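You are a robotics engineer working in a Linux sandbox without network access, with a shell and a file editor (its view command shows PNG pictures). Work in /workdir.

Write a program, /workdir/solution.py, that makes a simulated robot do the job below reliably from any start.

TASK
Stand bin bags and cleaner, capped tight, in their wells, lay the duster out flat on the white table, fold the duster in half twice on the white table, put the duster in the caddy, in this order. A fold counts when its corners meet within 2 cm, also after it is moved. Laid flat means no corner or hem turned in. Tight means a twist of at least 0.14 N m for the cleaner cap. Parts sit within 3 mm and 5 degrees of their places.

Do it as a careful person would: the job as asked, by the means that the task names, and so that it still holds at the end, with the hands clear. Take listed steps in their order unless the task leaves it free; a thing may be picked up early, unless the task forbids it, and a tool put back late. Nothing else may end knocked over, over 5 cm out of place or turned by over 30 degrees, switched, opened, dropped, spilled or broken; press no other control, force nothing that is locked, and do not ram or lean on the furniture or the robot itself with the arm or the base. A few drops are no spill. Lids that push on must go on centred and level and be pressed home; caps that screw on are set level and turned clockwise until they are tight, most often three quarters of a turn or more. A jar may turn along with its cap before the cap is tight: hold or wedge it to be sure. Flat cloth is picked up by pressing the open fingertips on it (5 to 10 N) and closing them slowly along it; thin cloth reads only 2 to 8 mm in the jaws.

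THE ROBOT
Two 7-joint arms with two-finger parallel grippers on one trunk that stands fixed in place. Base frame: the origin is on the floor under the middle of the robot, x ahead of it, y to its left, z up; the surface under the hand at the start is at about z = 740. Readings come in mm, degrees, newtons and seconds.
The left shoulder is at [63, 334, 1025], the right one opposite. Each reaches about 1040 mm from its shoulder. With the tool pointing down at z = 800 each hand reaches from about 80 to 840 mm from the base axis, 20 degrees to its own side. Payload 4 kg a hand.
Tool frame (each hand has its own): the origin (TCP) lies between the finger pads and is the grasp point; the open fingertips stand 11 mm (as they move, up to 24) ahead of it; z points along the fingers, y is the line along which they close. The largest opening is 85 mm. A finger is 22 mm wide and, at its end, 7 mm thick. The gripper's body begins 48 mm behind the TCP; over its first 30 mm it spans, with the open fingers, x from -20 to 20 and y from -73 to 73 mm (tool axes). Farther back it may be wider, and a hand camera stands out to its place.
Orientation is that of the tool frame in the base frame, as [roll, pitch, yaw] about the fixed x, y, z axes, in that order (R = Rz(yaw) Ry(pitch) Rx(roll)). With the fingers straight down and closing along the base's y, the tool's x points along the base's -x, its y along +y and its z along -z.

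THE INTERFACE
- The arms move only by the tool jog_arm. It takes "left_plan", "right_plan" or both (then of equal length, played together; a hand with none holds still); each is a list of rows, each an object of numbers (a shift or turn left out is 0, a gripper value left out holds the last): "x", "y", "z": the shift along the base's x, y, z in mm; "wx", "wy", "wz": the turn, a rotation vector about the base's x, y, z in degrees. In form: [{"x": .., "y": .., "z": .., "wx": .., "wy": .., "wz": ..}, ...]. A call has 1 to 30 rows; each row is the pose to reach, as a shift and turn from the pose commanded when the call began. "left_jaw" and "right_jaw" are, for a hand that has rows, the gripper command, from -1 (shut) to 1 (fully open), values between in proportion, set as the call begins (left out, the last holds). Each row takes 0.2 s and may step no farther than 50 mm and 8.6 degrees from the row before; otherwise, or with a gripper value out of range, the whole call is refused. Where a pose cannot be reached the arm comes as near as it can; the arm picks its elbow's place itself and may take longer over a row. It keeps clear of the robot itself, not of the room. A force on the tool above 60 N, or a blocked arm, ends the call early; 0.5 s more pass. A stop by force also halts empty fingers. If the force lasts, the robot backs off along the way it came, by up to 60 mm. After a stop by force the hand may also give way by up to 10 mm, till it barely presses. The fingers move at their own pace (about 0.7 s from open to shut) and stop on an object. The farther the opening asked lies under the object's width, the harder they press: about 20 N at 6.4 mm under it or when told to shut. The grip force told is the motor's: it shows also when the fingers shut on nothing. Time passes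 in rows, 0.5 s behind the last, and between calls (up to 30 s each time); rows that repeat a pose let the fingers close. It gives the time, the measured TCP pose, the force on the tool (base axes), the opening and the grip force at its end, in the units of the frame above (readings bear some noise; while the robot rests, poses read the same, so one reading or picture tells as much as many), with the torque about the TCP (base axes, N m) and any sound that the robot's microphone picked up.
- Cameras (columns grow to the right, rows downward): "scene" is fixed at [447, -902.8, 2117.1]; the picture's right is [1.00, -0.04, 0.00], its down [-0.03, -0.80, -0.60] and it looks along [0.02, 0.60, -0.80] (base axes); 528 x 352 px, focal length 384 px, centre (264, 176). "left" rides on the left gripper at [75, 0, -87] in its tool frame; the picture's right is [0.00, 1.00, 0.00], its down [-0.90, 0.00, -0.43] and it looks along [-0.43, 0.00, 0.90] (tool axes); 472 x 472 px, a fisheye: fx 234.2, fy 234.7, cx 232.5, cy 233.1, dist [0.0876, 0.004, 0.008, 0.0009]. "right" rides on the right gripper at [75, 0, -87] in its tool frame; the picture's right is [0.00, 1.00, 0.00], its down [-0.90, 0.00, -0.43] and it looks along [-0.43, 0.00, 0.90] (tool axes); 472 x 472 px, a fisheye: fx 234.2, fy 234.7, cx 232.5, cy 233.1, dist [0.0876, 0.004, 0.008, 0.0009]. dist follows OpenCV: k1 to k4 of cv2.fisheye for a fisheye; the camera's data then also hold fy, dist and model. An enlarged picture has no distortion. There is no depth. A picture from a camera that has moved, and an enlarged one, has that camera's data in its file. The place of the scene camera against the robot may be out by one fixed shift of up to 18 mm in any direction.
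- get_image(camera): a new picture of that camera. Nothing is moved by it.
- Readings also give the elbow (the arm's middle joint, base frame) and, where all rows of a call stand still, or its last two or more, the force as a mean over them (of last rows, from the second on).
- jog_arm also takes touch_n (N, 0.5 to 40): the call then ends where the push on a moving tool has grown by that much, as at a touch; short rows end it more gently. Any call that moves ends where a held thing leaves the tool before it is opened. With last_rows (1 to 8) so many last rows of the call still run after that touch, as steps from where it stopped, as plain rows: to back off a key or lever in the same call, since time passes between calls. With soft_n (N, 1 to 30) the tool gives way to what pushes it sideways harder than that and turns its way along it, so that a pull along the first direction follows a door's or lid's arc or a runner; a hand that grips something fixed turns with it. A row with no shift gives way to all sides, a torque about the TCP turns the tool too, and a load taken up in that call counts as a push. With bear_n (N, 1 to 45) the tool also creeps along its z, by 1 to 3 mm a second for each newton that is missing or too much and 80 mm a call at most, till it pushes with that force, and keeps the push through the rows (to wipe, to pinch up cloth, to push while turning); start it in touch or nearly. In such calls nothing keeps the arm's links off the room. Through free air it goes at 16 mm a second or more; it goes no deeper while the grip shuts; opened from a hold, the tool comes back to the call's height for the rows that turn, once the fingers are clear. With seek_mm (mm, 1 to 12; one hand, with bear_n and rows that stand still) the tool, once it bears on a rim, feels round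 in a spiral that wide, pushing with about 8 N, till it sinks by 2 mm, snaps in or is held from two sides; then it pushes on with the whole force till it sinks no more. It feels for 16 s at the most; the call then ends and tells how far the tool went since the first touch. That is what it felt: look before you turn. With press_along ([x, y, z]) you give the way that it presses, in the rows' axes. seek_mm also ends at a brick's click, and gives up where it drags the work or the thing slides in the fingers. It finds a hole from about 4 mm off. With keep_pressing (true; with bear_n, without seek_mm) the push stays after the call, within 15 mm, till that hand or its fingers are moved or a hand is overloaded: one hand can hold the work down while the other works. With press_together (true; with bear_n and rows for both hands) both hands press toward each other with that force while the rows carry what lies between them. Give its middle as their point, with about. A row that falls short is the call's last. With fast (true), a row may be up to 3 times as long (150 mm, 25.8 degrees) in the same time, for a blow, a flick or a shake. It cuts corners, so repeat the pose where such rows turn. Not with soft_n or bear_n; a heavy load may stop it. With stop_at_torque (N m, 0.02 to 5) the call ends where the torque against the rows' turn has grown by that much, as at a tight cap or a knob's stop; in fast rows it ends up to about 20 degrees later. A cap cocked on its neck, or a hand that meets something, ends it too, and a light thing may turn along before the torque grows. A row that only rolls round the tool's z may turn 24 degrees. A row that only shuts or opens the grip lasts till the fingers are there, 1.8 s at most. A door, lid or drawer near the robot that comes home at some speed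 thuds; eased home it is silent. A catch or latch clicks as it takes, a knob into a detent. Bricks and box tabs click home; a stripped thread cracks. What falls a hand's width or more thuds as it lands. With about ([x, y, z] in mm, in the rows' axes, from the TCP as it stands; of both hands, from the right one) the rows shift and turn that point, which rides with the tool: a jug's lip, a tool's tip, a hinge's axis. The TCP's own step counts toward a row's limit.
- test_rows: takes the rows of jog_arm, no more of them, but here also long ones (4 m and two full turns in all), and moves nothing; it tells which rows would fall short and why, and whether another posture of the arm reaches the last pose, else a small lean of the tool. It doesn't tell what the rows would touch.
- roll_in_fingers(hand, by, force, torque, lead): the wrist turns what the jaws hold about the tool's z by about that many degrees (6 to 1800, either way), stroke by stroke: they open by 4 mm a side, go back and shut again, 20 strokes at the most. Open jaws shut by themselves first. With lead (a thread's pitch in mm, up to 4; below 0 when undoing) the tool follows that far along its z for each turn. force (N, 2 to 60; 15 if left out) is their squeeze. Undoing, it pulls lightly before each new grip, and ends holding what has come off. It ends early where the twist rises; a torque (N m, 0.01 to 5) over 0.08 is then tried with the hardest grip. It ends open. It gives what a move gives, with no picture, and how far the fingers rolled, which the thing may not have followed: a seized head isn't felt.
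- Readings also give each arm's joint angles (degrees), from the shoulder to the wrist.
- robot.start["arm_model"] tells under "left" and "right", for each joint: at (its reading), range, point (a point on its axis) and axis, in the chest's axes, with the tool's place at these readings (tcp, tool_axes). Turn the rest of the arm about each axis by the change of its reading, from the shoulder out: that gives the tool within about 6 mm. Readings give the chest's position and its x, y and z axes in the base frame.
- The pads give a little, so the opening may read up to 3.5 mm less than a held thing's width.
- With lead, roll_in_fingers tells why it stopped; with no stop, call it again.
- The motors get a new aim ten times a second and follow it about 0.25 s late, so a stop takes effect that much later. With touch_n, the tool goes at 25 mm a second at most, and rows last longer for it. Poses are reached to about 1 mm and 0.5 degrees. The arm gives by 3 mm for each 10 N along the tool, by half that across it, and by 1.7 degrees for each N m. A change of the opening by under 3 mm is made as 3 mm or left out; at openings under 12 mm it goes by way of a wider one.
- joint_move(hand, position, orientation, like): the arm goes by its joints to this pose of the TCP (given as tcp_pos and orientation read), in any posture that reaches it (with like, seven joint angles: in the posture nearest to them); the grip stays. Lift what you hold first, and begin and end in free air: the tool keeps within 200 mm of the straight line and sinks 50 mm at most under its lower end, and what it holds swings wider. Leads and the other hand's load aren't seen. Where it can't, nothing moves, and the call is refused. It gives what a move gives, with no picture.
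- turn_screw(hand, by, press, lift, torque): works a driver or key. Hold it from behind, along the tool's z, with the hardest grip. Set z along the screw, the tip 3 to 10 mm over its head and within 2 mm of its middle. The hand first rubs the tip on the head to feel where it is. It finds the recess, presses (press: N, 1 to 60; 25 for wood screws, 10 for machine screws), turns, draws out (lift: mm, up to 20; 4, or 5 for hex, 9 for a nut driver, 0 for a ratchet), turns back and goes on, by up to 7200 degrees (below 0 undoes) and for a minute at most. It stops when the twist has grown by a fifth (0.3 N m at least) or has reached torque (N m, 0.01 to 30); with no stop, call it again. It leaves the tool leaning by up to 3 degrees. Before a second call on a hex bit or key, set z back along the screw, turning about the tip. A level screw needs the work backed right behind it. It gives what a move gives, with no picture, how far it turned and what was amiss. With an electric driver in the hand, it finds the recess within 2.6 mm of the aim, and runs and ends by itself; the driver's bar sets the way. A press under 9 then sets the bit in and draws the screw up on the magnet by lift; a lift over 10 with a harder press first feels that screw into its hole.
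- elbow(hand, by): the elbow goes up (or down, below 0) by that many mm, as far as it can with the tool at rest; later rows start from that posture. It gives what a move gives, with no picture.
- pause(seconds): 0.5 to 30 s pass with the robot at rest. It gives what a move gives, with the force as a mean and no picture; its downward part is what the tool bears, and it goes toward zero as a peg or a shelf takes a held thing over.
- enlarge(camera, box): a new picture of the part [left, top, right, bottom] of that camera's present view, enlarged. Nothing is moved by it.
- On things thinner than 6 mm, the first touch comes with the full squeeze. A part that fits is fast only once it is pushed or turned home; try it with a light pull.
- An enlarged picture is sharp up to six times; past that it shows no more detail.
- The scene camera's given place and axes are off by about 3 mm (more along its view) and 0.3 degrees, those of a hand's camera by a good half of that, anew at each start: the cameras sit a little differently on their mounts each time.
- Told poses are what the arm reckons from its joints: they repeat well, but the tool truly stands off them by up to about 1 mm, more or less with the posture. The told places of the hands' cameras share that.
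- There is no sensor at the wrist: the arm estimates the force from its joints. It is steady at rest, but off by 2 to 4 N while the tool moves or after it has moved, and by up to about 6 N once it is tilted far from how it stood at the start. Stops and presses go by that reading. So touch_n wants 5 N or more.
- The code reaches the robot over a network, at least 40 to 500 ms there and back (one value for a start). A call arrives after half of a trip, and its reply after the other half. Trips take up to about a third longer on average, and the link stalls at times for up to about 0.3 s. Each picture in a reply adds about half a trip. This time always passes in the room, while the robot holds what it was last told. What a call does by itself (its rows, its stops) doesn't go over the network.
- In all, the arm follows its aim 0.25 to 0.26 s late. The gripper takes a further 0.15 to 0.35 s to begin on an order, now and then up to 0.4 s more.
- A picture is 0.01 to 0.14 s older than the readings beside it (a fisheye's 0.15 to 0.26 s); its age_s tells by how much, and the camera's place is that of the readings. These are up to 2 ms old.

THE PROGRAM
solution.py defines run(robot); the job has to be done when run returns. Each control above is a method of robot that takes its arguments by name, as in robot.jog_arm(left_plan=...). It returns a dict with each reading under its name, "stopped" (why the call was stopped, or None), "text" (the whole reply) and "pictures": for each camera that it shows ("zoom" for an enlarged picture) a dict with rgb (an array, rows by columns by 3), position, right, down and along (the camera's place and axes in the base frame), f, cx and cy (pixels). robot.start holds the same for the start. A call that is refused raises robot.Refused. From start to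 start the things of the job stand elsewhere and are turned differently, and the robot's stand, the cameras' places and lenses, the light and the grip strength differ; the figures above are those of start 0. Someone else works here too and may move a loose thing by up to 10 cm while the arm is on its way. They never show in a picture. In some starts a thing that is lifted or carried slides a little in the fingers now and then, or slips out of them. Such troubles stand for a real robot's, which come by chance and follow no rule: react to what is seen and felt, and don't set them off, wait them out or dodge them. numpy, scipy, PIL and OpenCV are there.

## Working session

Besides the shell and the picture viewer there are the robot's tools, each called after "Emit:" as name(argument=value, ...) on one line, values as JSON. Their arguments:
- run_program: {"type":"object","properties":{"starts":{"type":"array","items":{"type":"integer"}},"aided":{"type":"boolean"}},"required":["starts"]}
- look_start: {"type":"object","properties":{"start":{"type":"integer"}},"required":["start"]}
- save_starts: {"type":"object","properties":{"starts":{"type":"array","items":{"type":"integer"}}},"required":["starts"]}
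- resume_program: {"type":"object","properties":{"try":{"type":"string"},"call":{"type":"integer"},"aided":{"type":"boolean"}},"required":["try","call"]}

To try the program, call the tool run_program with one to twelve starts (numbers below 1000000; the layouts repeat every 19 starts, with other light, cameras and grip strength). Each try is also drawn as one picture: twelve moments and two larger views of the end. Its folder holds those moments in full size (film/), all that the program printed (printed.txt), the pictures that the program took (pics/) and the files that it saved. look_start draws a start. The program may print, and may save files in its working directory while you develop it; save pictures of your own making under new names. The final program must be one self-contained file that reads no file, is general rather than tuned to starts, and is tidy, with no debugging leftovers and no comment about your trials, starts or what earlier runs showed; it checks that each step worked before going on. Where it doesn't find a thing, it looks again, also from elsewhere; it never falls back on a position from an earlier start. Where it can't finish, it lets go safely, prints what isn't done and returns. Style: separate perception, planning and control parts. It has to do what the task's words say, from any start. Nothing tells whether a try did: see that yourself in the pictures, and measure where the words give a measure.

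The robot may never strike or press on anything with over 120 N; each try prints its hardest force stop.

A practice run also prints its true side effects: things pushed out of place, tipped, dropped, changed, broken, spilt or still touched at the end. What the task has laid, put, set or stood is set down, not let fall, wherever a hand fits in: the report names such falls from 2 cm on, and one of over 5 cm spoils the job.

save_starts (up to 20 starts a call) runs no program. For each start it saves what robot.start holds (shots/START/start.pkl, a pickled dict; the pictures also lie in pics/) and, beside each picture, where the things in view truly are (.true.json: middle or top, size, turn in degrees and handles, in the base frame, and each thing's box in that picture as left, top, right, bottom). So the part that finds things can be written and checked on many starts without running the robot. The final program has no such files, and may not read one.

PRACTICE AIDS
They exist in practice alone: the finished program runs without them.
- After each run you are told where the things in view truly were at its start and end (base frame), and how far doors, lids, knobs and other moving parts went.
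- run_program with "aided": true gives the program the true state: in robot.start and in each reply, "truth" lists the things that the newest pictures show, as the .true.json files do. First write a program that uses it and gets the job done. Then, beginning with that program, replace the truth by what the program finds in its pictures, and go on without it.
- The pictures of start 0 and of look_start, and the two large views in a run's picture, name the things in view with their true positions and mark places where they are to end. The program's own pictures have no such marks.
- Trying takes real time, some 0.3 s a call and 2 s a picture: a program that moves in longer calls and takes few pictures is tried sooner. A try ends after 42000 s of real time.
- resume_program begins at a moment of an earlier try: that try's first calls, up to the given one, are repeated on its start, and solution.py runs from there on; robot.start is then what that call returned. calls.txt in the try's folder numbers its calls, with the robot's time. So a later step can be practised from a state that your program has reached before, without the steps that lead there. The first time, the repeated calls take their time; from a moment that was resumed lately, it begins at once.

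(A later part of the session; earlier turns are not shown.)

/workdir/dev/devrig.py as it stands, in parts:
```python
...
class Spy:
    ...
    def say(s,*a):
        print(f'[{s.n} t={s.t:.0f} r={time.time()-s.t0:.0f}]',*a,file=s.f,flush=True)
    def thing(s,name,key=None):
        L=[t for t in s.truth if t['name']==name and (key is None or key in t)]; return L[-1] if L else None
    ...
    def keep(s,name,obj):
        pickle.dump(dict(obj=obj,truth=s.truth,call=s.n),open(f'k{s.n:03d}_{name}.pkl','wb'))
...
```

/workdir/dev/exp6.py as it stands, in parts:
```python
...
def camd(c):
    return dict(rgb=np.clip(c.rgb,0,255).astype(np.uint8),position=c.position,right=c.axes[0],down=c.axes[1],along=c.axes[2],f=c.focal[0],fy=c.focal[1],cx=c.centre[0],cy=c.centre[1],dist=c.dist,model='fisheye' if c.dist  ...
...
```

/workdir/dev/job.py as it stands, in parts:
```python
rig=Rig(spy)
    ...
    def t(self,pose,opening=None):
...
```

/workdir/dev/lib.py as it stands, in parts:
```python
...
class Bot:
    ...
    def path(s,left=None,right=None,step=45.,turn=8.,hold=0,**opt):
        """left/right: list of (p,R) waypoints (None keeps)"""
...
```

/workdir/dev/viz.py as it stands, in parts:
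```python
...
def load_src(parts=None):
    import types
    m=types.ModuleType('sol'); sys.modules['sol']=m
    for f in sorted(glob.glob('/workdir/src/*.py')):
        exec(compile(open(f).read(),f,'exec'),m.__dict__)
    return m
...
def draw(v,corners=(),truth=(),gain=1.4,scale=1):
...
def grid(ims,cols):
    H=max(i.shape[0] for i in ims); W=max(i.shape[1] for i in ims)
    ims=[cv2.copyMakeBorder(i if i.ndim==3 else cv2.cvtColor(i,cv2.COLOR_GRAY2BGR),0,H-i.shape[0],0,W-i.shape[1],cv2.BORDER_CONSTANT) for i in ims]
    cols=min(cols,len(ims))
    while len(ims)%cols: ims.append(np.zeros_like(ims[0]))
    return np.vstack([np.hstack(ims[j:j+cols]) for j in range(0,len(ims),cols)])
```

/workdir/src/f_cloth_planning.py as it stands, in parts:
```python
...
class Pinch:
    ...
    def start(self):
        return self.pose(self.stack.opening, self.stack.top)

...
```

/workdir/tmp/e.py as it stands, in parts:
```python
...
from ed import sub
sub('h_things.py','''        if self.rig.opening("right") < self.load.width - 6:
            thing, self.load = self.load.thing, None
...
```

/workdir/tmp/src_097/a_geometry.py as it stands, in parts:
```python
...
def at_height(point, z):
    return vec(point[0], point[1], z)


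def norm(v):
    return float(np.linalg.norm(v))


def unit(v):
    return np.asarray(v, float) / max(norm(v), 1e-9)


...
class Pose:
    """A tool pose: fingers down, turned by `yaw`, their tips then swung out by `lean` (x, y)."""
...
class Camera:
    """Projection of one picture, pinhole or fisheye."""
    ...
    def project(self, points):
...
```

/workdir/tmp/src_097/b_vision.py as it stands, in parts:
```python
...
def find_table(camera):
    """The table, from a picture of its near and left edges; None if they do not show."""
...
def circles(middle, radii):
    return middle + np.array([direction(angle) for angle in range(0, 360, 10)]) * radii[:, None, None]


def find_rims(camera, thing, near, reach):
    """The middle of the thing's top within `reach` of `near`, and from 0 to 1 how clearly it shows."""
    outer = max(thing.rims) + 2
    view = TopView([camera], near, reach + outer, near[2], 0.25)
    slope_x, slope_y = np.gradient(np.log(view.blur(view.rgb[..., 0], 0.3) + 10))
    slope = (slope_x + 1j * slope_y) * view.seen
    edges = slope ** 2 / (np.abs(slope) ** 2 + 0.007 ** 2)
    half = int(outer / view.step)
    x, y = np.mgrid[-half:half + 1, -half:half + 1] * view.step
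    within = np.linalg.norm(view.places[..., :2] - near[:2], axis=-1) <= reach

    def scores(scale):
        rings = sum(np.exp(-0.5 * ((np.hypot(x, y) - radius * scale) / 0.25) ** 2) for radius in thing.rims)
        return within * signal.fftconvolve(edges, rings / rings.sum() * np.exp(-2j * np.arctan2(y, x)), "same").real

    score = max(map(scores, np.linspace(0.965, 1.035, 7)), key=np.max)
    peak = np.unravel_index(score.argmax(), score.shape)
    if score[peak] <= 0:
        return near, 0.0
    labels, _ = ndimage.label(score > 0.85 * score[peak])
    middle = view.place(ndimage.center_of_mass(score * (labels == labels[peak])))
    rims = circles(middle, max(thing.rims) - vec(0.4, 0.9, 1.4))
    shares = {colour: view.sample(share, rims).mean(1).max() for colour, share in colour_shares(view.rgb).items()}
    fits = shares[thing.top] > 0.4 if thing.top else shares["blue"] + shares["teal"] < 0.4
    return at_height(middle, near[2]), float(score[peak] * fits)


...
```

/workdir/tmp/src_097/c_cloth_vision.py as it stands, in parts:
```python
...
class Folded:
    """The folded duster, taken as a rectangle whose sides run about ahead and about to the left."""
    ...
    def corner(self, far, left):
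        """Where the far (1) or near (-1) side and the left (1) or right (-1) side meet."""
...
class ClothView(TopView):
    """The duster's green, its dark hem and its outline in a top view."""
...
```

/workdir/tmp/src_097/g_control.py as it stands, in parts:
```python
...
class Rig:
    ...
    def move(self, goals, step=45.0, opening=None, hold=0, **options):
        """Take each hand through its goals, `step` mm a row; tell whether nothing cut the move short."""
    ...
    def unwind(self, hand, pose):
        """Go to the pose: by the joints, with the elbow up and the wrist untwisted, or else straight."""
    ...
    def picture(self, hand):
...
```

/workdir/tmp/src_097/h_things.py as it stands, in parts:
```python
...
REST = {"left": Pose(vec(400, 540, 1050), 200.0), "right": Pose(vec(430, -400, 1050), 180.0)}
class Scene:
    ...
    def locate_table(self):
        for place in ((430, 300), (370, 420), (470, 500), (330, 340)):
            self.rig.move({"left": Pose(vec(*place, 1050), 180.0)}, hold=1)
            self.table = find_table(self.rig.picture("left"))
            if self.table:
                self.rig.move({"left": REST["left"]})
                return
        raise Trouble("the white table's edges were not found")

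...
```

View /workdir/tmp/s.png

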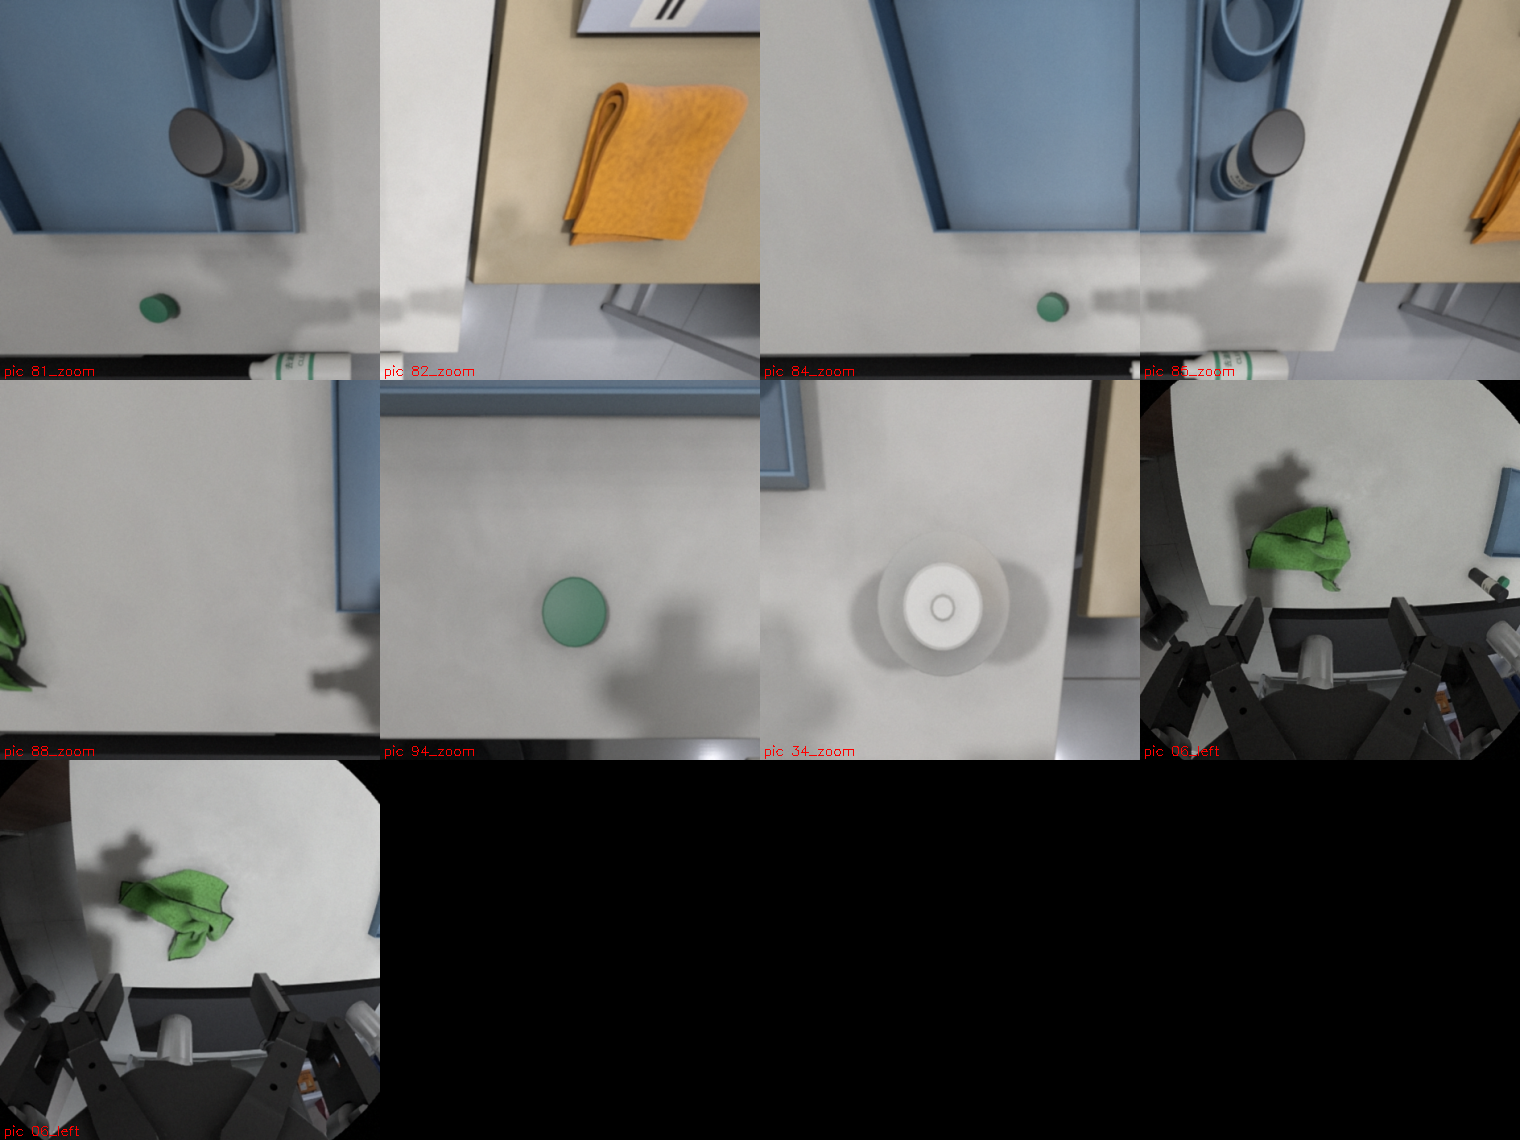

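```bash
cd /workdir && python3 - <<'E'
import sys
sys.path.insert(0,'dev'); from ed import sub
sub('b_vision.py','''    rims = circles(middle, max(thing.rims) - vec(0.4, 0.9, 1.4))''','''    rims = circles(middle, np.append(max(thing.rims) - vec(0.4, 0.9, 1.4), min(thing.rims) - 0.4))''')
sub('h_things.py','''        for place in ((430, 300), (370, 420), (470, 500), (330, 340)):
            self.rig.move({"left": Pose(vec(*place, 1050), 180.0)}, hold=1)
            self.table = find_table(self.rig.picture("left"))
            if self.table:
                self.rig.move({"left": REST["left"]})
                return
''','''        """Find the table's edges; unlike lines on the floor, they show in the same place from two viewpoints."""
        seen = []
        for place in ((430, 300), (370, 420), (330, 540), (470, 480), (330, 340), (400, 620)):
            self.rig.move({"left": Pose(vec(*place, 1050), 180.0)}, hold=1)
            if table := find_table(self.rig.picture("left")):
                if any(norm(table.low - earlier.low) < 9 for earlier in seen):
                    self.table = table
                    self.rig.move({"left": REST["left"]})
                    return
                seen.append(table)
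''')
E
cat > tmp/trials.py <<'E'
exec(open('/workdir/dev/job.py').read())
for h in HANDS: rig.unwind(h,REST[h])
cad=[t for t in robot.start['truth'] if 'caddy' in t['name']]
spy.say('CAD',json.dumps(cad)[:300])
for place in ((430, 300), (370, 420), (330, 540), (470, 480), (330, 340), (400, 620)):
    rig.move({"left": Pose(vec(*place, 1050), 180.0)}, hold=1); c=rig.picture('left'); spy.keep('tab',camd(c)); t=find_table(c)
    print('TAB',place,None if t is None else (t.low[0],t.high[1]))
E
sh dev/stub.sh; cat dev/devrig.py | head -70
```

```text
"""development only: logging wrapper"""
import os,re,time,pickle,sys,traceback,json
sys.path.insert(0,'/workdir/dev')
from viz import *
class Spy:
    def __init__(s,robot):
        s._r=robot; s.start=robot.start; s.Refused=robot.Refused; s.n=0; s.t0=time.time(); s.truth=robot.start.get('truth',[]); s.f=open('log.txt','w'); s.t=robot.start.get('t',0)
        s.no=int(re.search(r'start(\d+)',os.getcwd()).group(1)); s.pics=[]
    def say(s,*a):
        print(f'[{s.n} t={s.t:.0f} r={time.time()-s.t0:.0f}]',*a,file=s.f,flush=True)
    def thing(s,name,key=None):
        L=[t for t in s.truth if t['name']==name and (key is None or key in t)]; return L[-1] if L else None
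    def duster(s):
        d=s.thing('duster'); return (str([[int(a) for a in c] for c in d['own_corners']]).replace(' ','')+f" open={d['lies_open']} top={d['top_z']:.0f}") if d else ''
    def __getattr__(s,name):
        def call(**k):
            s.n+=1
            try: r=getattr(s._r,name)(**k)
            except s.Refused as e:
                s.say('REFUSED',name,e); raise
            if r.get('truth'):
                new=r['truth']; names={t['name'] for t in new}; s.truth=[t for t in s.truth if t['name'] not in names]+new
            if 't' in r:
                s.t=r['t']; hs=[h for h in ('left','right') if h+'_plan' in k or k.get('hand')==h] or ['left','right']
                o=f"{name} "+' '.join(f'{a}={round(v,2) if isinstance(v,float) else v}' for a,v in k.items() if not a.endswith('_plan') and a not in('position','orientation','like'))
                for h in hs: o+=f" |{h[0]} n={len(k.get(h+'_plan',[]))} p={r[h+'_tcp_pos']} f={r[h+'_wrist_force']} tz={r[h+'_ft_torque'][2]} o={r[h+'_opening']} g={r[h+'_grip_force']} j={[round(a) for a in r[h+'_joint angles']]}".replace(', ',',')
                extra=[l for l in r['text'].split('\n') if not l.startswith(('left_','right_','t:','chest','left joints','right joints'))]
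                if extra: o+=' !! '+' | '.join(extra)
                print(f'    c{s.n} t={s.t:.1f}',o,'#',s.duster(),file=s.f,flush=True)
            for c,p in r.get('pictures',{}).items():
                s.pics.append((s.n,k.get('camera'),[float(a) for a in p['position']],float(p['f']),float(p['cx']),s.truth))
            return r
        return call
    def keep(s,name,obj):
        pickle.dump(dict(obj=obj,truth=s.truth,call=s.n),open(f'k{s.n:03d}_{name}.pkl','wb'))
    def show(s,name,im): cv2.imwrite(f'v{s.n:03d}_{name}.png',im)
```

Emit:
run_program(starts=[1606,1596,1597,1598,1599,1600,1601,1602,1603,1604,1605,1607], aided=true)

```text
start 1606: the program ran to its end; ended at 30 s after 14 calls; force stops 0; side effects: none; picture: runs/107_start1606/film.png
truly, at the start (base frame, mm): cleaner bottle middle [284.0, -452.0, 810.0], turned 132.0 degrees; bin bag roll middle [322.0, -329.0, 800.0], turned 83.0 degrees; cleaner cap middle [278.0, -383.0, 750.0], turned -91.0 degrees; duster middle [409.0, 298.0, 760.0], its own corners [[290.0, 342.0, 756.0], [389.0, 195.0, 745.0], [408.0, 231.0, 793.0], [471.0, 434.0, 743.0]], 33% lying open; white table top [490.0, -60.0, 740.0], turned -90.0 degrees; caddy top [470.0, -330.0, 744.0], turned -90.0 degrees; caddy middle [470.0, -370.0, 762.0], turned -90.0 degrees
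truly, at the end (base frame, mm): cleaner bottle middle [284.0, -452.0, 810.0], turned 132.0 degrees; bin bag roll middle [322.0, -329.0, 800.0], turned 83.0 degrees; cleaner cap middle [278.0, -383.0, 750.0], turned -91.0 degrees; duster middle [409.0, 298.0, 760.0], its own corners [[290.0, 342.0, 756.0], [389.0, 195.0, 745.0], [408.0, 231.0, 793.0], [471.0, 434.0, 743.0]], 33% lying open; white table top [490.0, -60.0, 740.0], turned -90.0 degrees; caddy top [470.0, -330.0, 744.0], turned -90.0 degrees; caddy middle [470.0, -370.0, 762.0], turned -90.0 degrees; door lever middle [822.0, 662.0, 1021.0], turned to -0.0 degrees (shut 0.0, open 40.0)
truly, parts that move: door lever turns from 0 (shut) to 40 (open) degrees: -0 at the start, -0 to -0 on the way, -0 at the end
TAB (430, 300) (np.float64(198.0), np.float64(542.0))
TAB (370, 420) (np.float64(200.0), np.float64(542.0))
TAB (330, 540) (np.float64(200.0), np.float64(542.0))
TAB (470, 480) (np.float64(198.0), np.float64(542.0))
TAB (330, 340) (np.float64(200.0), np.float64(542.0))
TAB (400, 620) (np.float64(200.0), np.float64(542.0))

start 1596: the program ran to its end; ended at 28 s after 14 calls; force stops 0; side effects: none; picture: runs/107_start1596/film.png
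truly, at the start (base frame, mm): cleaner bottle middle [416.0, -391.0, 810.0], turned 164.0 degrees; bin bag roll middle [462.0, -20.0, 800.0], turned -177.0 degrees; cleaner cap middle [428.0, -115.0, 750.0], turned 123.0 degrees; duster middle [631.0, 436.0, 761.0], its own corners [[515.0, 394.0, 761.0], [624.0, 346.0, 748.0], [640.0, 396.0, 794.0], [670.0, 582.0, 743.0]], 31% lying open; white table top [640.0, 90.0, 740.0], turned -90.0 degrees; caddy top [620.0, -180.0, 744.0], turned -90.0 degrees; caddy middle [620.0, -220.0, 762.0], turned -90.0 degrees
truly, at the end (base frame, mm): cleaner bottle middle [416.0, -391.0, 810.0], turned 164.0 degrees; bin bag roll middle [462.0, -20.0, 800.0], turned -177.0 degrees; cleaner cap middle [428.0, -115.0, 750.0], turned 123.0 degrees; duster middle [631.0, 436.0, 761.0], its own corners [[515.0, 394.0, 761.0], [624.0, 346.0, 748.0], [640.0, 396.0, 794.0], [670.0, 582.0, 743.0]], 31% lying open; white table top [640.0, 90.0, 740.0], turned -90.0 degrees; caddy top [620.0, -180.0, 744.0], turned -90.0 degrees; caddy middle [620.0, -220.0, 762.0], turned -90.0 degrees; rag middle [570.0, -679.0, 752.0], its own corners [[525.0, -614.0, 743.0], [520.0, -625.0, 749.0], [498.0, -630.0, 743.0], [512.0, -619.0, 758.0]], 31% lying open
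TAB (430, 300) (np.float64(350.0), np.float64(690.0))
TAB (370, 420) (np.float64(350.0), np.float64(690.0))
TAB (330, 540) (np.float64(350.0), np.float64(690.0))
TAB (470, 480) (np.float64(350.0), np.float64(690.0))
TAB (330, 340) (np.float64(350.0), np.float64(690.0))
TAB (400, 620) (np.float64(348.0), np.float64(690.0))

start 1597: the program ran to its end; ended at 26 s after 14 calls; force stops 0; side effects: none; picture: runs/107_start1597/film.png
truly, at the start (base frame, mm): cleaner bottle middle [336.0, -506.0, 810.0], turned 162.0 degrees; bin bag roll middle [316.0, -121.0, 800.0], turned 118.0 degrees; cleaner cap middle [328.0, -226.0, 750.0], turned -66.0 degrees; duster middle [457.0, 269.0, 761.0], its own corners [[342.0, 227.0, 769.0], [453.0, 182.0, 748.0], [472.0, 230.0, 788.0], [485.0, 421.0, 743.0]], 31% lying open; white table top [540.0, -60.0, 740.0], turned -90.0 degrees; caddy top [520.0, -330.0, 744.0], turned -90.0 degrees; caddy middle [520.0, -370.0, 762.0], turned -90.0 degrees
truly, at the end (base frame, mm): cleaner bottle middle [336.0, -506.0, 810.0], turned 162.0 degrees; bin bag roll middle [316.0, -121.0, 800.0], turned 118.0 degrees; cleaner cap middle [328.0, -226.0, 750.0], turned -66.0 degrees; duster middle [457.0, 269.0, 761.0], its own corners [[342.0, 227.0, 769.0], [453.0, 182.0, 748.0], [472.0, 230.0, 788.0], [485.0, 421.0, 743.0]], 31% lying open; white table top [540.0, -60.0, 740.0], turned -90.0 degrees; caddy top [520.0, -330.0, 744.0], turned -90.0 degrees; caddy middle [520.0, -370.0, 762.0], turned -90.0 degrees
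TAB (430, 300) (np.float64(250.0), np.float64(542.0))
TAB (370, 420) (np.float64(252.0), np.float64(542.0))
TAB (330, 540) (np.float64(252.0), np.float64(542.0))
TAB (470, 480) (np.float64(252.0), np.float64(542.0))
TAB (330, 340) (np.float64(252.0), np.float64(542.0))
TAB (400, 620) (np.float64(252.0), np.float64(542.0))

start 1598: the program ran to its end; ended at 29 s after 14 calls; force stops 0; side effects: none; picture: runs/107_start1598/film.png
truly, at the start (base frame, mm): cleaner bottle middle [352.0, -329.0, 810.0], turned -67.0 degrees; bin bag roll middle [316.0, -453.0, 800.0], turned 58.0 degrees; cleaner cap middle [359.0, -180.0, 750.0], turned 40.0 degrees; duster middle [439.0, 295.0, 760.0], its own corners [[356.0, 382.0, 752.0], [387.0, 206.0, 746.0], [418.0, 232.0, 792.0], [533.0, 409.0, 743.0]], 34% lying open; white table top [540.0, 40.0, 740.0], turned -90.0 degrees; caddy top [520.0, -230.0, 744.0], turned -90.0 degrees; caddy middle [520.0, -270.0, 762.0], turned -90.0 degrees
truly, at the end (base frame, mm): cleaner bottle middle [352.0, -329.0, 810.0], turned -67.0 degrees; bin bag roll middle [316.0, -453.0, 800.0], turned 58.0 degrees; cleaner cap middle [359.0, -180.0, 750.0], turned 40.0 degrees; duster middle [439.0, 295.0, 760.0], its own corners [[356.0, 382.0, 752.0], [387.0, 206.0, 746.0], [418.0, 232.0, 792.0], [533.0, 409.0, 743.0]], 34% lying open; white table top [540.0, 40.0, 740.0], turned -90.0 degrees; caddy top [520.0, -230.0, 744.0], turned -90.0 degrees; caddy middle [520.0, -270.0, 762.0], turned -90.0 degrees; order thirteen bag middle [660.0, -700.0, 868.0], turned -87.0 degrees; rag middle [470.0, -729.0, 752.0], its own corners [[425.0, -664.0, 743.0], [420.0, -675.0, 749.0], [398.0, -680.0, 743.0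], [412.0, -669.0, 758.0]], 31% lying open
TAB (430, 300) (np.float64(248.0), np.float64(638.0))
TAB (370, 420) (np.float64(248.0), np.float64(638.0))
TAB (330, 540) (np.float64(248.0), np.float64(640.0))
TAB (470, 480) (np.float64(246.0), np.float64(638.0))
TAB (330, 340) (np.float64(248.0), np.float64(638.0))
TAB (400, 620) (np.float64(248.0), np.float64(640.0))

start 1599: the program ran to its end; ended at 26 s after 14 calls; force stops 0; side effects: none; picture: runs/107_start1599/film.png
truly, at the start (base frame, mm): cleaner bottle middle [306.0, -490.0, 810.0], turned -30.0 degrees; bin bag roll middle [300.0, -104.0, 800.0], turned 133.0 degrees; cleaner cap middle [272.0, -233.0, 750.0], turned 137.0 degrees; duster middle [369.0, 335.0, 761.0], its own corners [[269.0, 266.0, 758.0], [385.0, 249.0, 749.0], [390.0, 304.0, 790.0], [366.0, 487.0, 743.0]], 32% lying open; white table top [490.0, 40.0, 740.0], turned -90.0 degrees; caddy top [470.0, -230.0, 744.0], turned -90.0 degrees; caddy middle [470.0, -270.0, 762.0], turned -90.0 degrees
truly, at the end (base frame, mm): cleaner bottle middle [306.0, -490.0, 810.0], turned -30.0 degrees; bin bag roll middle [300.0, -104.0, 800.0], turned 133.0 degrees; cleaner cap middle [272.0, -233.0, 750.0], turned 137.0 degrees; duster middle [369.0, 335.0, 761.0], its own corners [[269.0, 266.0, 758.0], [385.0, 249.0, 749.0], [390.0, 304.0, 790.0], [366.0, 487.0, 743.0]], 32% lying open; white table top [490.0, 40.0, 740.0], turned -90.0 degrees; caddy top [470.0, -230.0, 744.0], turned -90.0 degrees; caddy middle [470.0, -270.0, 762.0], turned -90.0 degrees; order thirteen bag middle [610.0, -700.0, 868.0], turned -87.0 degrees; door lever middle [822.0, 762.0, 1021.0], turned to -0.0 degrees (shut 0.0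, open 40.0); rag middle [420.0, -729.0, 752.0], its own corners [[375.0, -664.0, 743.0], [370.0, -675.0, 749.0], [348.0, -680.0, 743.0], [362.0, -669.0, 758.0]], 31% lying open
truly, parts that move: door lever turns from 0 (shut) to 40 (open) degrees: -0 at the start, -0 to -0 on the way, -0 at the end
TAB (430, 300) (np.float64(198.0), np.float64(642.0))
TAB (370, 420) (np.float64(198.0), np.float64(642.0))
TAB (330, 540) (np.float64(196.0), np.float64(642.0))
TAB (470, 480) (np.float64(198.0), np.float64(642.0))
TAB (330, 340) (np.float64(198.0), np.float64(642.0))
TAB (400, 620) (np.float64(198.0), np.float64(644.0))

start 1600: the program ran to its end; ended at 30 s after 14 calls; force stops 0; side effects: none; picture: runs/107_start1600/film.png
truly, at the start (base frame, mm): cleaner bottle middle [441.0, -301.0, 810.0], turned -83.0 degrees; bin bag roll middle [455.0, -72.0, 800.0], turned -163.0 degrees; cleaner cap middle [479.0, -211.0, 750.0], turned 174.0 degrees; duster middle [691.0, 376.0, 760.0], its own corners [[586.0, 439.0, 751.0], [661.0, 276.0, 745.0], [685.0, 309.0, 791.0], [766.0, 504.0, 743.0]], 33% lying open; white table top [690.0, 40.0, 740.0], turned -90.0 degrees; caddy top [670.0, -230.0, 744.0], turned -90.0 degrees; caddy middle [670.0, -270.0, 762.0], turned -90.0 degrees
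truly, at the end (base frame, mm): cleaner bottle middle [441.0, -301.0, 810.0], turned -83.0 degrees; bin bag roll middle [455.0, -72.0, 800.0], turned -163.0 degrees; cleaner cap middle [479.0, -211.0, 750.0], turned 174.0 degrees; duster middle [691.0, 376.0, 760.0], its own corners [[586.0, 439.0, 751.0], [661.0, 276.0, 745.0], [685.0, 309.0, 791.0], [766.0, 504.0, 743.0]], 33% lying open; white table top [690.0, 40.0, 740.0], turned -90.0 degrees; caddy top [670.0, -230.0, 744.0], turned -90.0 degrees; caddy middle [670.0, -270.0, 762.0], turned -90.0 degrees
TAB (430, 300) (np.float64(402.0), np.float64(640.0))
TAB (370, 420) (np.float64(400.0), np.float64(640.0))
TAB (330, 540) (np.float64(400.0), np.float64(640.0))
TAB (470, 480) (np.float64(402.0), np.float64(640.0))
TAB (330, 340) (np.float64(400.0), np.float64(638.0))
TAB (400, 620) (np.float64(400.0), np.float64(642.0))

start 1601: the program ran to its end; ended at 26 s after 14 calls; force stops 0; side effects: none; picture: runs/107_start1601/film.png
truly, at the start (base frame, mm): cleaner bottle middle [438.0, -538.0, 810.0], turned -85.0 degrees; bin bag roll middle [459.0, -314.0, 800.0], turned -133.0 degrees; cleaner cap middle [410.0, -116.0, 750.0], turned -6.0 degrees; duster middle [589.0, 292.0, 761.0], its own corners [[483.0, 233.0, 760.0], [598.0, 205.0, 748.0], [610.0, 256.0, 786.0], [594.0, 445.0, 743.0]], 31% lying open; white table top [640.0, -60.0, 740.0], turned -90.0 degrees; caddy top [620.0, -330.0, 744.0], turned -90.0 degrees; caddy middle [620.0, -370.0, 762.0], turned -90.0 degrees
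truly, at the end (base frame, mm): cleaner bottle middle [438.0, -538.0, 810.0], turned -85.0 degrees; bin bag roll middle [459.0, -314.0, 800.0], turned -133.0 degrees; cleaner cap middle [410.0, -116.0, 750.0], turned -6.0 degrees; duster middle [589.0, 292.0, 761.0], its own corners [[483.0, 233.0, 760.0], [598.0, 205.0, 748.0], [610.0, 256.0, 786.0], [594.0, 445.0, 743.0]], 31% lying open; white table top [640.0, -60.0, 740.0], turned -90.0 degrees; caddy top [620.0, -330.0, 744.0], turned -90.0 degrees; caddy middle [620.0, -370.0, 762.0], turned -90.0 degrees
TAB (430, 300) (np.float64(350.0), np.float64(540.0))
TAB (370, 420) (np.float64(350.0), np.float64(540.0))
TAB (330, 540) (np.float64(350.0), np.float64(542.0))
TAB (470, 480) (np.float64(350.0), np.float64(542.0))
TAB (330, 340) (np.float64(350.0), np.float64(538.0))
TAB (400, 620) (np.float64(350.0), np.float64(542.0))

start 1602: the program ran to its end; ended at 28 s after 14 calls; force stops 0; side effects: none; picture: runs/107_start1602/film.png
truly, at the start (base frame, mm): cleaner bottle middle [465.0, -279.0, 810.0], turned -141.0 degrees; bin bag roll middle [503.0, -60.0, 800.0], turned 11.0 degrees; cleaner cap middle [614.0, -504.0, 750.0], turned 117.0 degrees; duster middle [602.0, 275.0, 761.0], its own corners [[485.0, 328.0, 746.0], [567.0, 188.0, 746.0], [575.0, 216.0, 805.0], [674.0, 410.0, 745.0]], 32% lying open; white table top [690.0, 40.0, 740.0], turned -90.0 degrees; caddy top [670.0, -230.0, 744.0], turned -90.0 degrees; caddy middle [670.0, -270.0, 762.0], turned -90.0 degrees
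truly, at the end (base frame, mm): cleaner bottle middle [465.0, -279.0, 810.0], turned -141.0 degrees; bin bag roll middle [503.0, -60.0, 800.0], turned 11.0 degrees; cleaner cap middle [614.0, -504.0, 750.0], turned 117.0 degrees; duster middle [602.0, 275.0, 761.0], its own corners [[485.0, 328.0, 746.0], [567.0, 188.0, 746.0], [575.0, 216.0, 805.0], [674.0, 410.0, 745.0]], 32% lying open; white table top [690.0, 40.0, 740.0], turned -90.0 degrees; caddy top [670.0, -230.0, 744.0], turned -90.0 degrees; caddy middle [670.0, -270.0, 762.0], turned -90.0 degrees
TAB (430, 300) (np.float64(404.0), np.float64(640.0))
TAB (370, 420) (np.float64(404.0), np.float64(640.0))
TAB (330, 540) (np.float64(402.0), np.float64(640.0))
TAB (470, 480) (np.float64(404.0), np.float64(640.0))
TAB (330, 340) (np.float64(402.0), np.float64(640.0))
TAB (400, 620) (np.float64(404.0), np.float64(640.0))

start 1603: the program ran to its end; ended at 29 s after 14 calls; force stops 0; side effects: none; picture: runs/107_start1603/film.png
truly, at the start (base frame, mm): cleaner bottle middle [335.0, -418.0, 810.0], turned -114.0 degrees; bin bag roll middle [322.0, -544.0, 800.0], turned -122.0 degrees; cleaner cap middle [288.0, -191.0, 750.0], turned 10.0 degrees; duster middle [534.0, 286.0, 759.0], its own corners [[409.0, 329.0, 746.0], [502.0, 195.0, 746.0], [526.0, 220.0, 791.0], [599.0, 426.0, 743.0]], 33% lying open; white table top [540.0, -60.0, 740.0], turned -90.0 degrees; caddy top [520.0, -330.0, 744.0], turned -90.0 degrees; caddy middle [520.0, -370.0, 762.0], turned -90.0 degrees
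truly, at the end (base frame, mm): cleaner bottle middle [335.0, -418.0, 810.0], turned -114.0 degrees; bin bag roll middle [322.0, -544.0, 800.0], turned -122.0 degrees; cleaner cap middle [288.0, -191.0, 750.0], turned 10.0 degrees; duster middle [534.0, 286.0, 759.0], its own corners [[409.0, 329.0, 746.0], [502.0, 195.0, 746.0], [526.0, 220.0, 791.0], [599.0, 426.0, 743.0]], 33% lying open; white table top [540.0, -60.0, 740.0], turned -90.0 degrees; caddy top [520.0, -330.0, 744.0], turned -90.0 degrees; caddy middle [520.0, -370.0, 762.0], turned -90.0 degrees
truly, parts that move: door lever turns from 0 (shut) to 40 (open) degrees: -0 at the start, -0 to -0 on the way, -0 at the end
TAB (430, 300) (np.float64(252.0), np.float64(540.0))
TAB (370, 420) (np.float64(252.0), np.float64(542.0))
TAB (330, 540) (np.float64(252.0), np.float64(542.0))
TAB (470, 480) (np.float64(252.0), np.float64(542.0))
TAB (330, 340) (np.float64(250.0), np.float64(540.0))
TAB (400, 620) (np.float64(252.0), np.float64(542.0))

start 1604: the program ran to its end; ended at 29 s after 14 calls; force stops 0; side effects: none; picture: runs/107_start1604/film.png
truly, at the start (base frame, mm): cleaner bottle middle [283.0, -24.0, 810.0], turned -94.0 degrees; bin bag roll middle [290.0, -178.0, 800.0], turned 156.0 degrees; cleaner cap middle [294.0, -351.0, 750.0], turned 98.0 degrees; duster middle [404.0, 339.0, 761.0], its own corners [[302.0, 273.0, 759.0], [417.0, 252.0, 749.0], [422.0, 303.0, 792.0], [407.0, 491.0, 743.0]], 31% lying open; white table top [490.0, 40.0, 740.0], turned -90.0 degrees; caddy top [470.0, -230.0, 744.0], turned -90.0 degrees; caddy middle [470.0, -270.0, 762.0], turned -90.0 degrees
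truly, at the end (base frame, mm): cleaner bottle middle [283.0, -24.0, 810.0], turned -94.0 degrees; bin bag roll middle [290.0, -178.0, 800.0], turned 156.0 degrees; cleaner cap middle [294.0, -351.0, 750.0], turned 98.0 degrees; duster middle [404.0, 339.0, 761.0], its own corners [[302.0, 273.0, 759.0], [417.0, 252.0, 749.0], [422.0, 303.0, 792.0], [407.0, 491.0, 743.0]], 31% lying open; white table top [490.0, 40.0, 740.0], turned -90.0 degrees; caddy top [470.0, -230.0, 744.0], turned -90.0 degrees; caddy middle [470.0, -270.0, 762.0], turned -90.0 degrees; order thirteen bag middle [610.0, -700.0, 868.0], turned -87.0 degrees; door lever middle [822.0, 762.0, 1021.0], turned to -0.0 degrees (shut 0.0, open 40.0); rag middle [420.0, -729.0, 752.0], its own corners [[375.0, -664.0, 743.0], [370.0, -675.0, 749.0], [348.0, -680.0, 743.0], [362.0, -669.0, 758.0]], 31% lying open
truly, parts that move: door lever turns from 0 (shut) to 40 (open) degrees: -0 at the start, -0 to -0 on the way, -0 at the end
TAB (430, 300) (np.float64(198.0), np.float64(644.0))
TAB (370, 420) (np.float64(198.0), np.float64(644.0))
TAB (330, 540) (np.float64(198.0), np.float64(642.0))
TAB (470, 480) (np.float64(200.0), np.float64(644.0))
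TAB (330, 340) (np.float64(198.0), np.float64(644.0))
TAB (400, 620) (np.float64(198.0), np.float64(642.0))

start 1605: the program ran to its end; ended at 27 s after 14 calls; force stops 0; side effects: none; picture: runs/107_start1605/film.png
truly, at the start (base frame, mm): cleaner bottle middle [403.0, -579.0, 810.0], turned 79.0 degrees; bin bag roll middle [461.0, -120.0, 800.0], turned 59.0 degrees; cleaner cap middle [396.0, -468.0, 750.0], turned 100.0 degrees; duster middle [528.0, 334.0, 760.0], its own corners [[417.0, 393.0, 757.0], [498.0, 238.0, 746.0], [514.0, 267.0, 793.0], [601.0, 467.0, 743.0]], 33% lying open; white table top [590.0, -60.0, 740.0], turned -90.0 degrees; caddy top [570.0, -330.0, 744.0], turned -90.0 degrees; rag middle [521.0, -829.0, 752.0], its own corners [[475.0, -764.0, 743.0], [470.0, -775.0, 749.0], [448.0, -780.0, 743.0], [463.0, -769.0, 758.0]], 31% lying open; order thirteen bag middle [710.0, -800.0, 868.0], turned -87.0 degrees
truly, at the end (base frame, mm): cleaner bottle middle [403.0, -579.0, 810.0], turned 79.0 degrees; bin bag roll middle [461.0, -120.0, 800.0], turned 59.0 degrees; cleaner cap middle [396.0, -468.0, 750.0], turned 100.0 degrees; duster middle [528.0, 334.0, 760.0], its own corners [[417.0, 393.0, 757.0], [498.0, 238.0, 746.0], [514.0, 267.0, 793.0], [601.0, 467.0, 743.0]], 33% lying open; white table top [590.0, -60.0, 740.0], turned -90.0 degrees; caddy top [570.0, -330.0, 744.0], turned -90.0 degrees; caddy middle [570.0, -370.0, 762.0], turned -90.0 degrees
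TAB (430, 300) (np.float64(296.0), np.float64(542.0))
TAB (370, 420) (np.float64(298.0), np.float64(542.0))
TAB (330, 540) (np.float64(298.0), np.float64(542.0))
TAB (470, 480) (np.float64(296.0), np.float64(544.0))
TAB (330, 340) (np.float64(298.0), np.float64(542.0))
TAB (400, 620) (np.float64(296.0), np.float64(542.0))

start 1607: the program ran to its end; ended at 26 s after 14 calls; force stops 0; side effects: none; picture: runs/107_start1607/film.png
truly, at the start (base frame, mm): cleaner bottle middle [415.0, -431.0, 810.0], turned -95.0 degrees; bin bag roll middle [433.0, -127.0, 800.0], turned -112.0 degrees; cleaner cap middle [438.0, -348.0, 750.0], turned -4.0 degrees; duster middle [609.0, 323.0, 760.0], its own corners [[480.0, 370.0, 750.0], [571.0, 235.0, 746.0], [595.0, 259.0, 793.0], [689.0, 454.0, 743.0]], 34% lying open; white table top [640.0, -10.0, 740.0], turned -90.0 degrees; caddy top [620.0, -280.0, 744.0], turned -90.0 degrees; caddy middle [620.0, -320.0, 762.0], turned -90.0 degrees
truly, at the end (base frame, mm): cleaner bottle middle [415.0, -431.0, 810.0], turned -95.0 degrees; bin bag roll middle [433.0, -127.0, 800.0], turned -112.0 degrees; cleaner cap middle [438.0, -348.0, 750.0], turned -4.0 degrees; duster middle [609.0, 323.0, 760.0], its own corners [[480.0, 370.0, 750.0], [571.0, 235.0, 746.0], [595.0, 259.0, 793.0], [689.0, 454.0, 743.0]], 34% lying open; white table top [640.0, -10.0, 740.0], turned -90.0 degrees; caddy top [620.0, -280.0, 744.0], turned -90.0 degrees; caddy middle [620.0, -320.0, 762.0], turned -90.0 degrees
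TAB (430, 300) (np.float64(350.0), np.float64(590.0))
TAB (370, 420) (np.float64(350.0), np.float64(590.0))
TAB (330, 540) (np.float64(350.0), np.float64(590.0))
TAB (470, 480) (np.float64(350.0), np.float64(590.0))
TAB (330, 340) (np.float64(350.0), np.float64(588.0))
TAB (400, 620) (np.float64(350.0), np.float64(590.0))
```

```bash
cd /workdir && cat dev/stereo.py | head -60; cat dev/viz.py | head -60; python3 dev/gates.py 106
```

```text
import sys,glob,re,json,pickle
sys.path.insert(0,'/workdir/dev')
from viz import *
S=load_src(); globals().update({k:v for k,v in S.__dict__.items() if not k.startswith('__')})
def cases(batches):
  for b in batches:
    for d in sorted(glob.glob(f'/workdir/runs/{b}_*')):
        for m in re.findall(r'STEREO (.*)',open(d+'/log.txt').read()):
            j=json.loads(m); F=[]
            for c in j['calls']:
                k=pickle.load(open(f'{d}/k{c:03d}_look.pkl','rb')); cams,*r=k['obj']
                F.append(Folded(ClothView([Camera(x) for x in cams],*r)))
            C=np.array([t for t in k['truth'] if t['name']=='duster'][-1]['own_corners'])[j['ids']]
            yield d.split('/')[-1],j,F,C
def height(a,b,corner):
    pts=[at_height(f.tips(*corner)[0],f.view.z) for f in (a,b)]
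    par=lambda z:(a.view.camera.slide(pts[0],z)-b.view.camera.slide(pts[1],z))[:2]
    low,rate=par(0),par(1)-par(0); z=-(low@rate)/(rate@rate); return z,norm(par(z))
if __name__=='__main__':
    E=[]
    for name,j,F,C in cases(sys.argv[1:]):
        hs=[height(F[0],f,j['corner']) for f in F[1:]]+[height(F[2],F[3],j['corner'])]
        E.append([h[0]-C[3,2] for h in hs])
        print(name,j['calls'][0],j['floor'],j['ids'],'z4',C[3,2]-j['floor'],' '.join(f'{h[0]-C[3,2]:5.1f}({h[1]:.1f})' for h in hs),'gap',round(F[0].gap_of_four(*j['corner'])),round(max(norm((a-b)[:2]) for a in C for b in C)),'3D',round(max(norm((a-b)) for a in C for b in C)))
    E=np.array(E); print(np.median(E,0),E.std(0),1.48*np.median(abs(E-np.median(E,0)),0))
import json, glob, os, sys, cv2, numpy as np
def load_src(parts=None):
    import types
    m=types.ModuleType('sol'); sys.modules['sol']=m
    for f in sorted(glob.glob('/workdir/src/*.py')):
        exec(compile(open(f).read(),f,'exec'),m.__dict__)
    return m
def load_pic(S,f,gains=None):
    d=json.load(open(f[:-4]+'.json')); d['rgb']=cv2.imread(f)[...,::-1].copy(); d['rgb']=d['rgb']*(gains if gains is not None else 1); return S.Camera(d)
def draw(v,corners=(),truth=(),gain=1.4,scale=1):
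    im=np.clip(v.rgb[...,::-1]*gain,0,255).astype(np.uint8).copy()
    if scale!=1: im=cv2.resize(im,None,fx=scale,fy=scale,interpolation=cv2.INTER_CUBIC)
    px=lambda p: tuple(int(round(a)) for a in (v.cell(np.array(p)[:2])[::-1]+0.5)*scale-0.5)
    for i,t in enumerate(truth):
        t=v.camera.slide(np.array(t,float),v.z); cv2.circle(im,px(t),7,(255,255,0),1); cv2.putText(im,str(i),px(t+[-6,6,0]),0,0.4,(255,255,0),1)
    for c in corners:
        for h in c.hems: cv2.line(im,px(c.tip),px(c.tip[:2]+18*np.array([np.cos(np.radians(h)),np.sin(np.radians(h))])),(0,0,255),1)
    return im
def grid(ims,cols):
    H=max(i.shape[0] for i in ims); W=max(i.shape[1] for i in ims)
    ims=[cv2.copyMakeBorder(i if i.ndim==3 else cv2.cvtColor(i,cv2.COLOR_GRAY2BGR),0,H-i.shape[0],0,W-i.shape[1],cv2.BORDER_CONSTANT) for i in ims]
    cols=min(cols,len(ims))
    while len(ims)%cols: ims.append(np.zeros_like(ims[0]))
    return np.vstack([np.hstack(ims[j:j+cols]) for j in range(0,len(ims),cols)])
106_start1596 p 0 two 7 [10, 10] | four 16 [13, 13, 14] | tray 14 [13] 3D [26, 25, 29, 21]
106_start1596 p 0 two 20 [20, 19] | four 14 [26, 29, 27] | tray 19 [32] 3D [29, 32, 33, 37]
106_start1596 p 0 two 7 [8, 9] | four 9 [11, 13, 15] | tray 20 [18] 3D [18, 17, 30, 19]
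106_start1597 p 0 two 14 [11, 12] | four 14 [10, 9, 10] | tray 15 [12] 3D [29, 29, 31, 22]
106_start1597 p 0 two 7 [6, 6] | four 13 [11, 11, 13] | tray 17 [14] 3D [21, 22, 29, 23]
106_start1597 p 0 two 14 [12, 13] | four 14 [13, 14, 15] | tray 21 [17] 3D [20, 22, 22, 21]
106_start1600 p 1 two 7 [8, 5] | four 24 [21, 20, 20] | tray 26 [23] 3D [27, 26, 35, 27]
106_start1600 p 1 two 5 [5, 4] | four 19 [18, 16, 16] | tray 17 [15] 3D [21, 23, 31, 21]
106_start1600 p 0 two 14 [12, 10] | four 15 [10, 11, 11] | tray 16 [10] 3D [31, 29, 31, 25]
106_start1601 p 1 two 11 [9, 7] | four 14 [11, 11, 13] | tray 14 [12] 3D [27, 31, 45, 25]
106_start1601 p 0 two 8 [11, 11] | four 14 [13, 12, 13] | tray 18 [17] 3D [31, 26, 31, 24]
106_start1601 p 0 two 8 [11, 11] | four 13 [11, 13, 12] | tray 13 [12] 3D [28, 27, 33, 25]
106_start1605 p 1 two 9 [8, 9] | four 25 [22, 21, 22] | tray 30 [23] 3D [30, 31, 32, 28]
106_start1605 p 1 two 6 [7, 6] | four 24 [19, 21, 21] | tray 23 [22] 3D [23, 22, 29, 24]
106_start1605 p 1 two 11 [12, 11] | four 17 [14, 15, 15] | tray 14 [17] 3D [30, 30, 34, 27]
106_start1607 p 1 two 4 [7, 6] | four 19 [22, 23, 22] | tray 19 [22] 3D [30, 32, 34, 28]
106_start1607 p 1 two 10 [9, 9] | four 22 [21, 25, 24] | tray 17 [20] 3D [26, 28, 30, 25]
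106_start1607 p 0 two 6 [7, 8] | four 23 [16, 17, 21] | tray 16 [14] 3D [22, 25, 38, 24]
106_start1609 p 1 two 13 [13, 13] | four 20 [19, 16, 17] | tray 12 [15] 3D [27, 25, 25, 22]
106_start1609 p 1 two 7 [8, 8] | four 20 [21, 23, 21] | tray 22 [19] 3D [27, 28, 33, 24]
106_start1609 p 1 two 5 [5, 5] | four 23 [19, 19, 19] | tray 23 [21] 3D [22, 21, 24, 22]
106_start1611 p 1 two 3 [9, 9] | four 21 [18, 17, 16] | tray 22 [18] 3D [38, 36, 38, 35]
106_start1611 p 1 two 6 [6, 5] | four 18 [22, 23, 22] | tray 18 [21] 3D [28, 26, 28, 26]
106_start1611 p 0 two 7 [9, 10] | four 11 [8, 9, 11] | tray 15 [12] 3D [23, 25, 29, 24]
106_start1612 p 0 two 13 [12, 12] | four 16 [12, 13, 13] | tray 17 [14] 3D [23, 22, 28, 23]
106_start1612 p 0 two 10 [10, 11] | four 11 [10, 11, 12] | tray 15 [13] 3D [19, 20, 20, 19]
106_start1612 p 0 two 8 [9, 9] | four 12 [12, 13, 14] | tray 22 [19] 3D [20, 22, 26, 26]
106_start1614 p 1 two 9 [9, 9] | four 21 [15, 16, 17] | tray 14 [12] 3D [21, 23, 29, 21]
106_start1614 p 0 two 14 [12, 10] | four 12 [12, 12, 12] | tray 18 [13] 3D [28, 24, 30, 21]
106_start1614 p 1 two 7 [7, 7] | four 14 [13, 13, 15] | tray 18 [15] 3D [23, 20, 27, 22]
```

```bash
cd /workdir && cat > dev/sides.py <<'E'
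import sys,glob,re,json,pickle
sys.path.insert(0,'/workdir/dev')
from viz import *
S=load_src(); globals().update({k:v for k,v in S.__dict__.items() if not k.startswith('__')})
def cases(b='106'):
    for d in sorted(glob.glob(f'/workdir/runs/{b}_*')):
        for m in re.findall(r'VIEWS (.*)',open(d+'/log.txt').read()):
            j=json.loads(m); L=lambda c,n:pickle.load(open(f'{d}/k{c:03d}_{n}.pkl','rb'))
            k=L(j['calls'][0],'look'); cams,*r=k['obj']; f=Folded(ClothView([Camera(x) for x in cams],*r))
            C=np.array([t for t in k['truth'] if t['name']=='duster'][-1]['own_corners'])[j['ids']]
            yield d.split('_start')[-1]+f" c{j['calls'][2]} {j['variant']}",f,Camera(L(j['calls'][2],'side')['obj']),C
def render(c,target,half=(95,50),step=0.3):
    d=unit(target-c.position); r=unit(np.cross(d,[0,0,1])); dn=np.cross(d,r)
    v,u=np.mgrid[-half[1]:half[1]:step,-half[0]:half[0]:step]; px=c.project(target+u[...,None]*r+v[...,None]*dn).astype(np.float32)
    im=cv2.remap(c.rgb.astype(np.float32)[...,::-1],px[...,0],px[...,1],cv2.INTER_CUBIC)
    return np.clip(255*(np.maximum(im,0)/np.percentile(im,98))**0.75,0,255).astype(np.uint8).copy()
if __name__=='__main__':
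    ims=[]
    for n,f,c,C in cases():
        if n[-1]!='C': continue
        t=at_height((f.corner(1,1)+f.corner(-1,1))/2,756); im=render(c,t,(95,40),0.36); top=cv2.resize(draw(f.view,(),C,gain=1.3),(im.shape[0],)*2)
        im=np.hstack([im,top]); cv2.putText(im,n,(4,14),0,0.5,(0,0,255),1); ims.append(im)
    cv2.imwrite('/workdir/tmp/s.png',grid(ims,2))
E
python3 dev/sides.py
```

```text
(no output)
```

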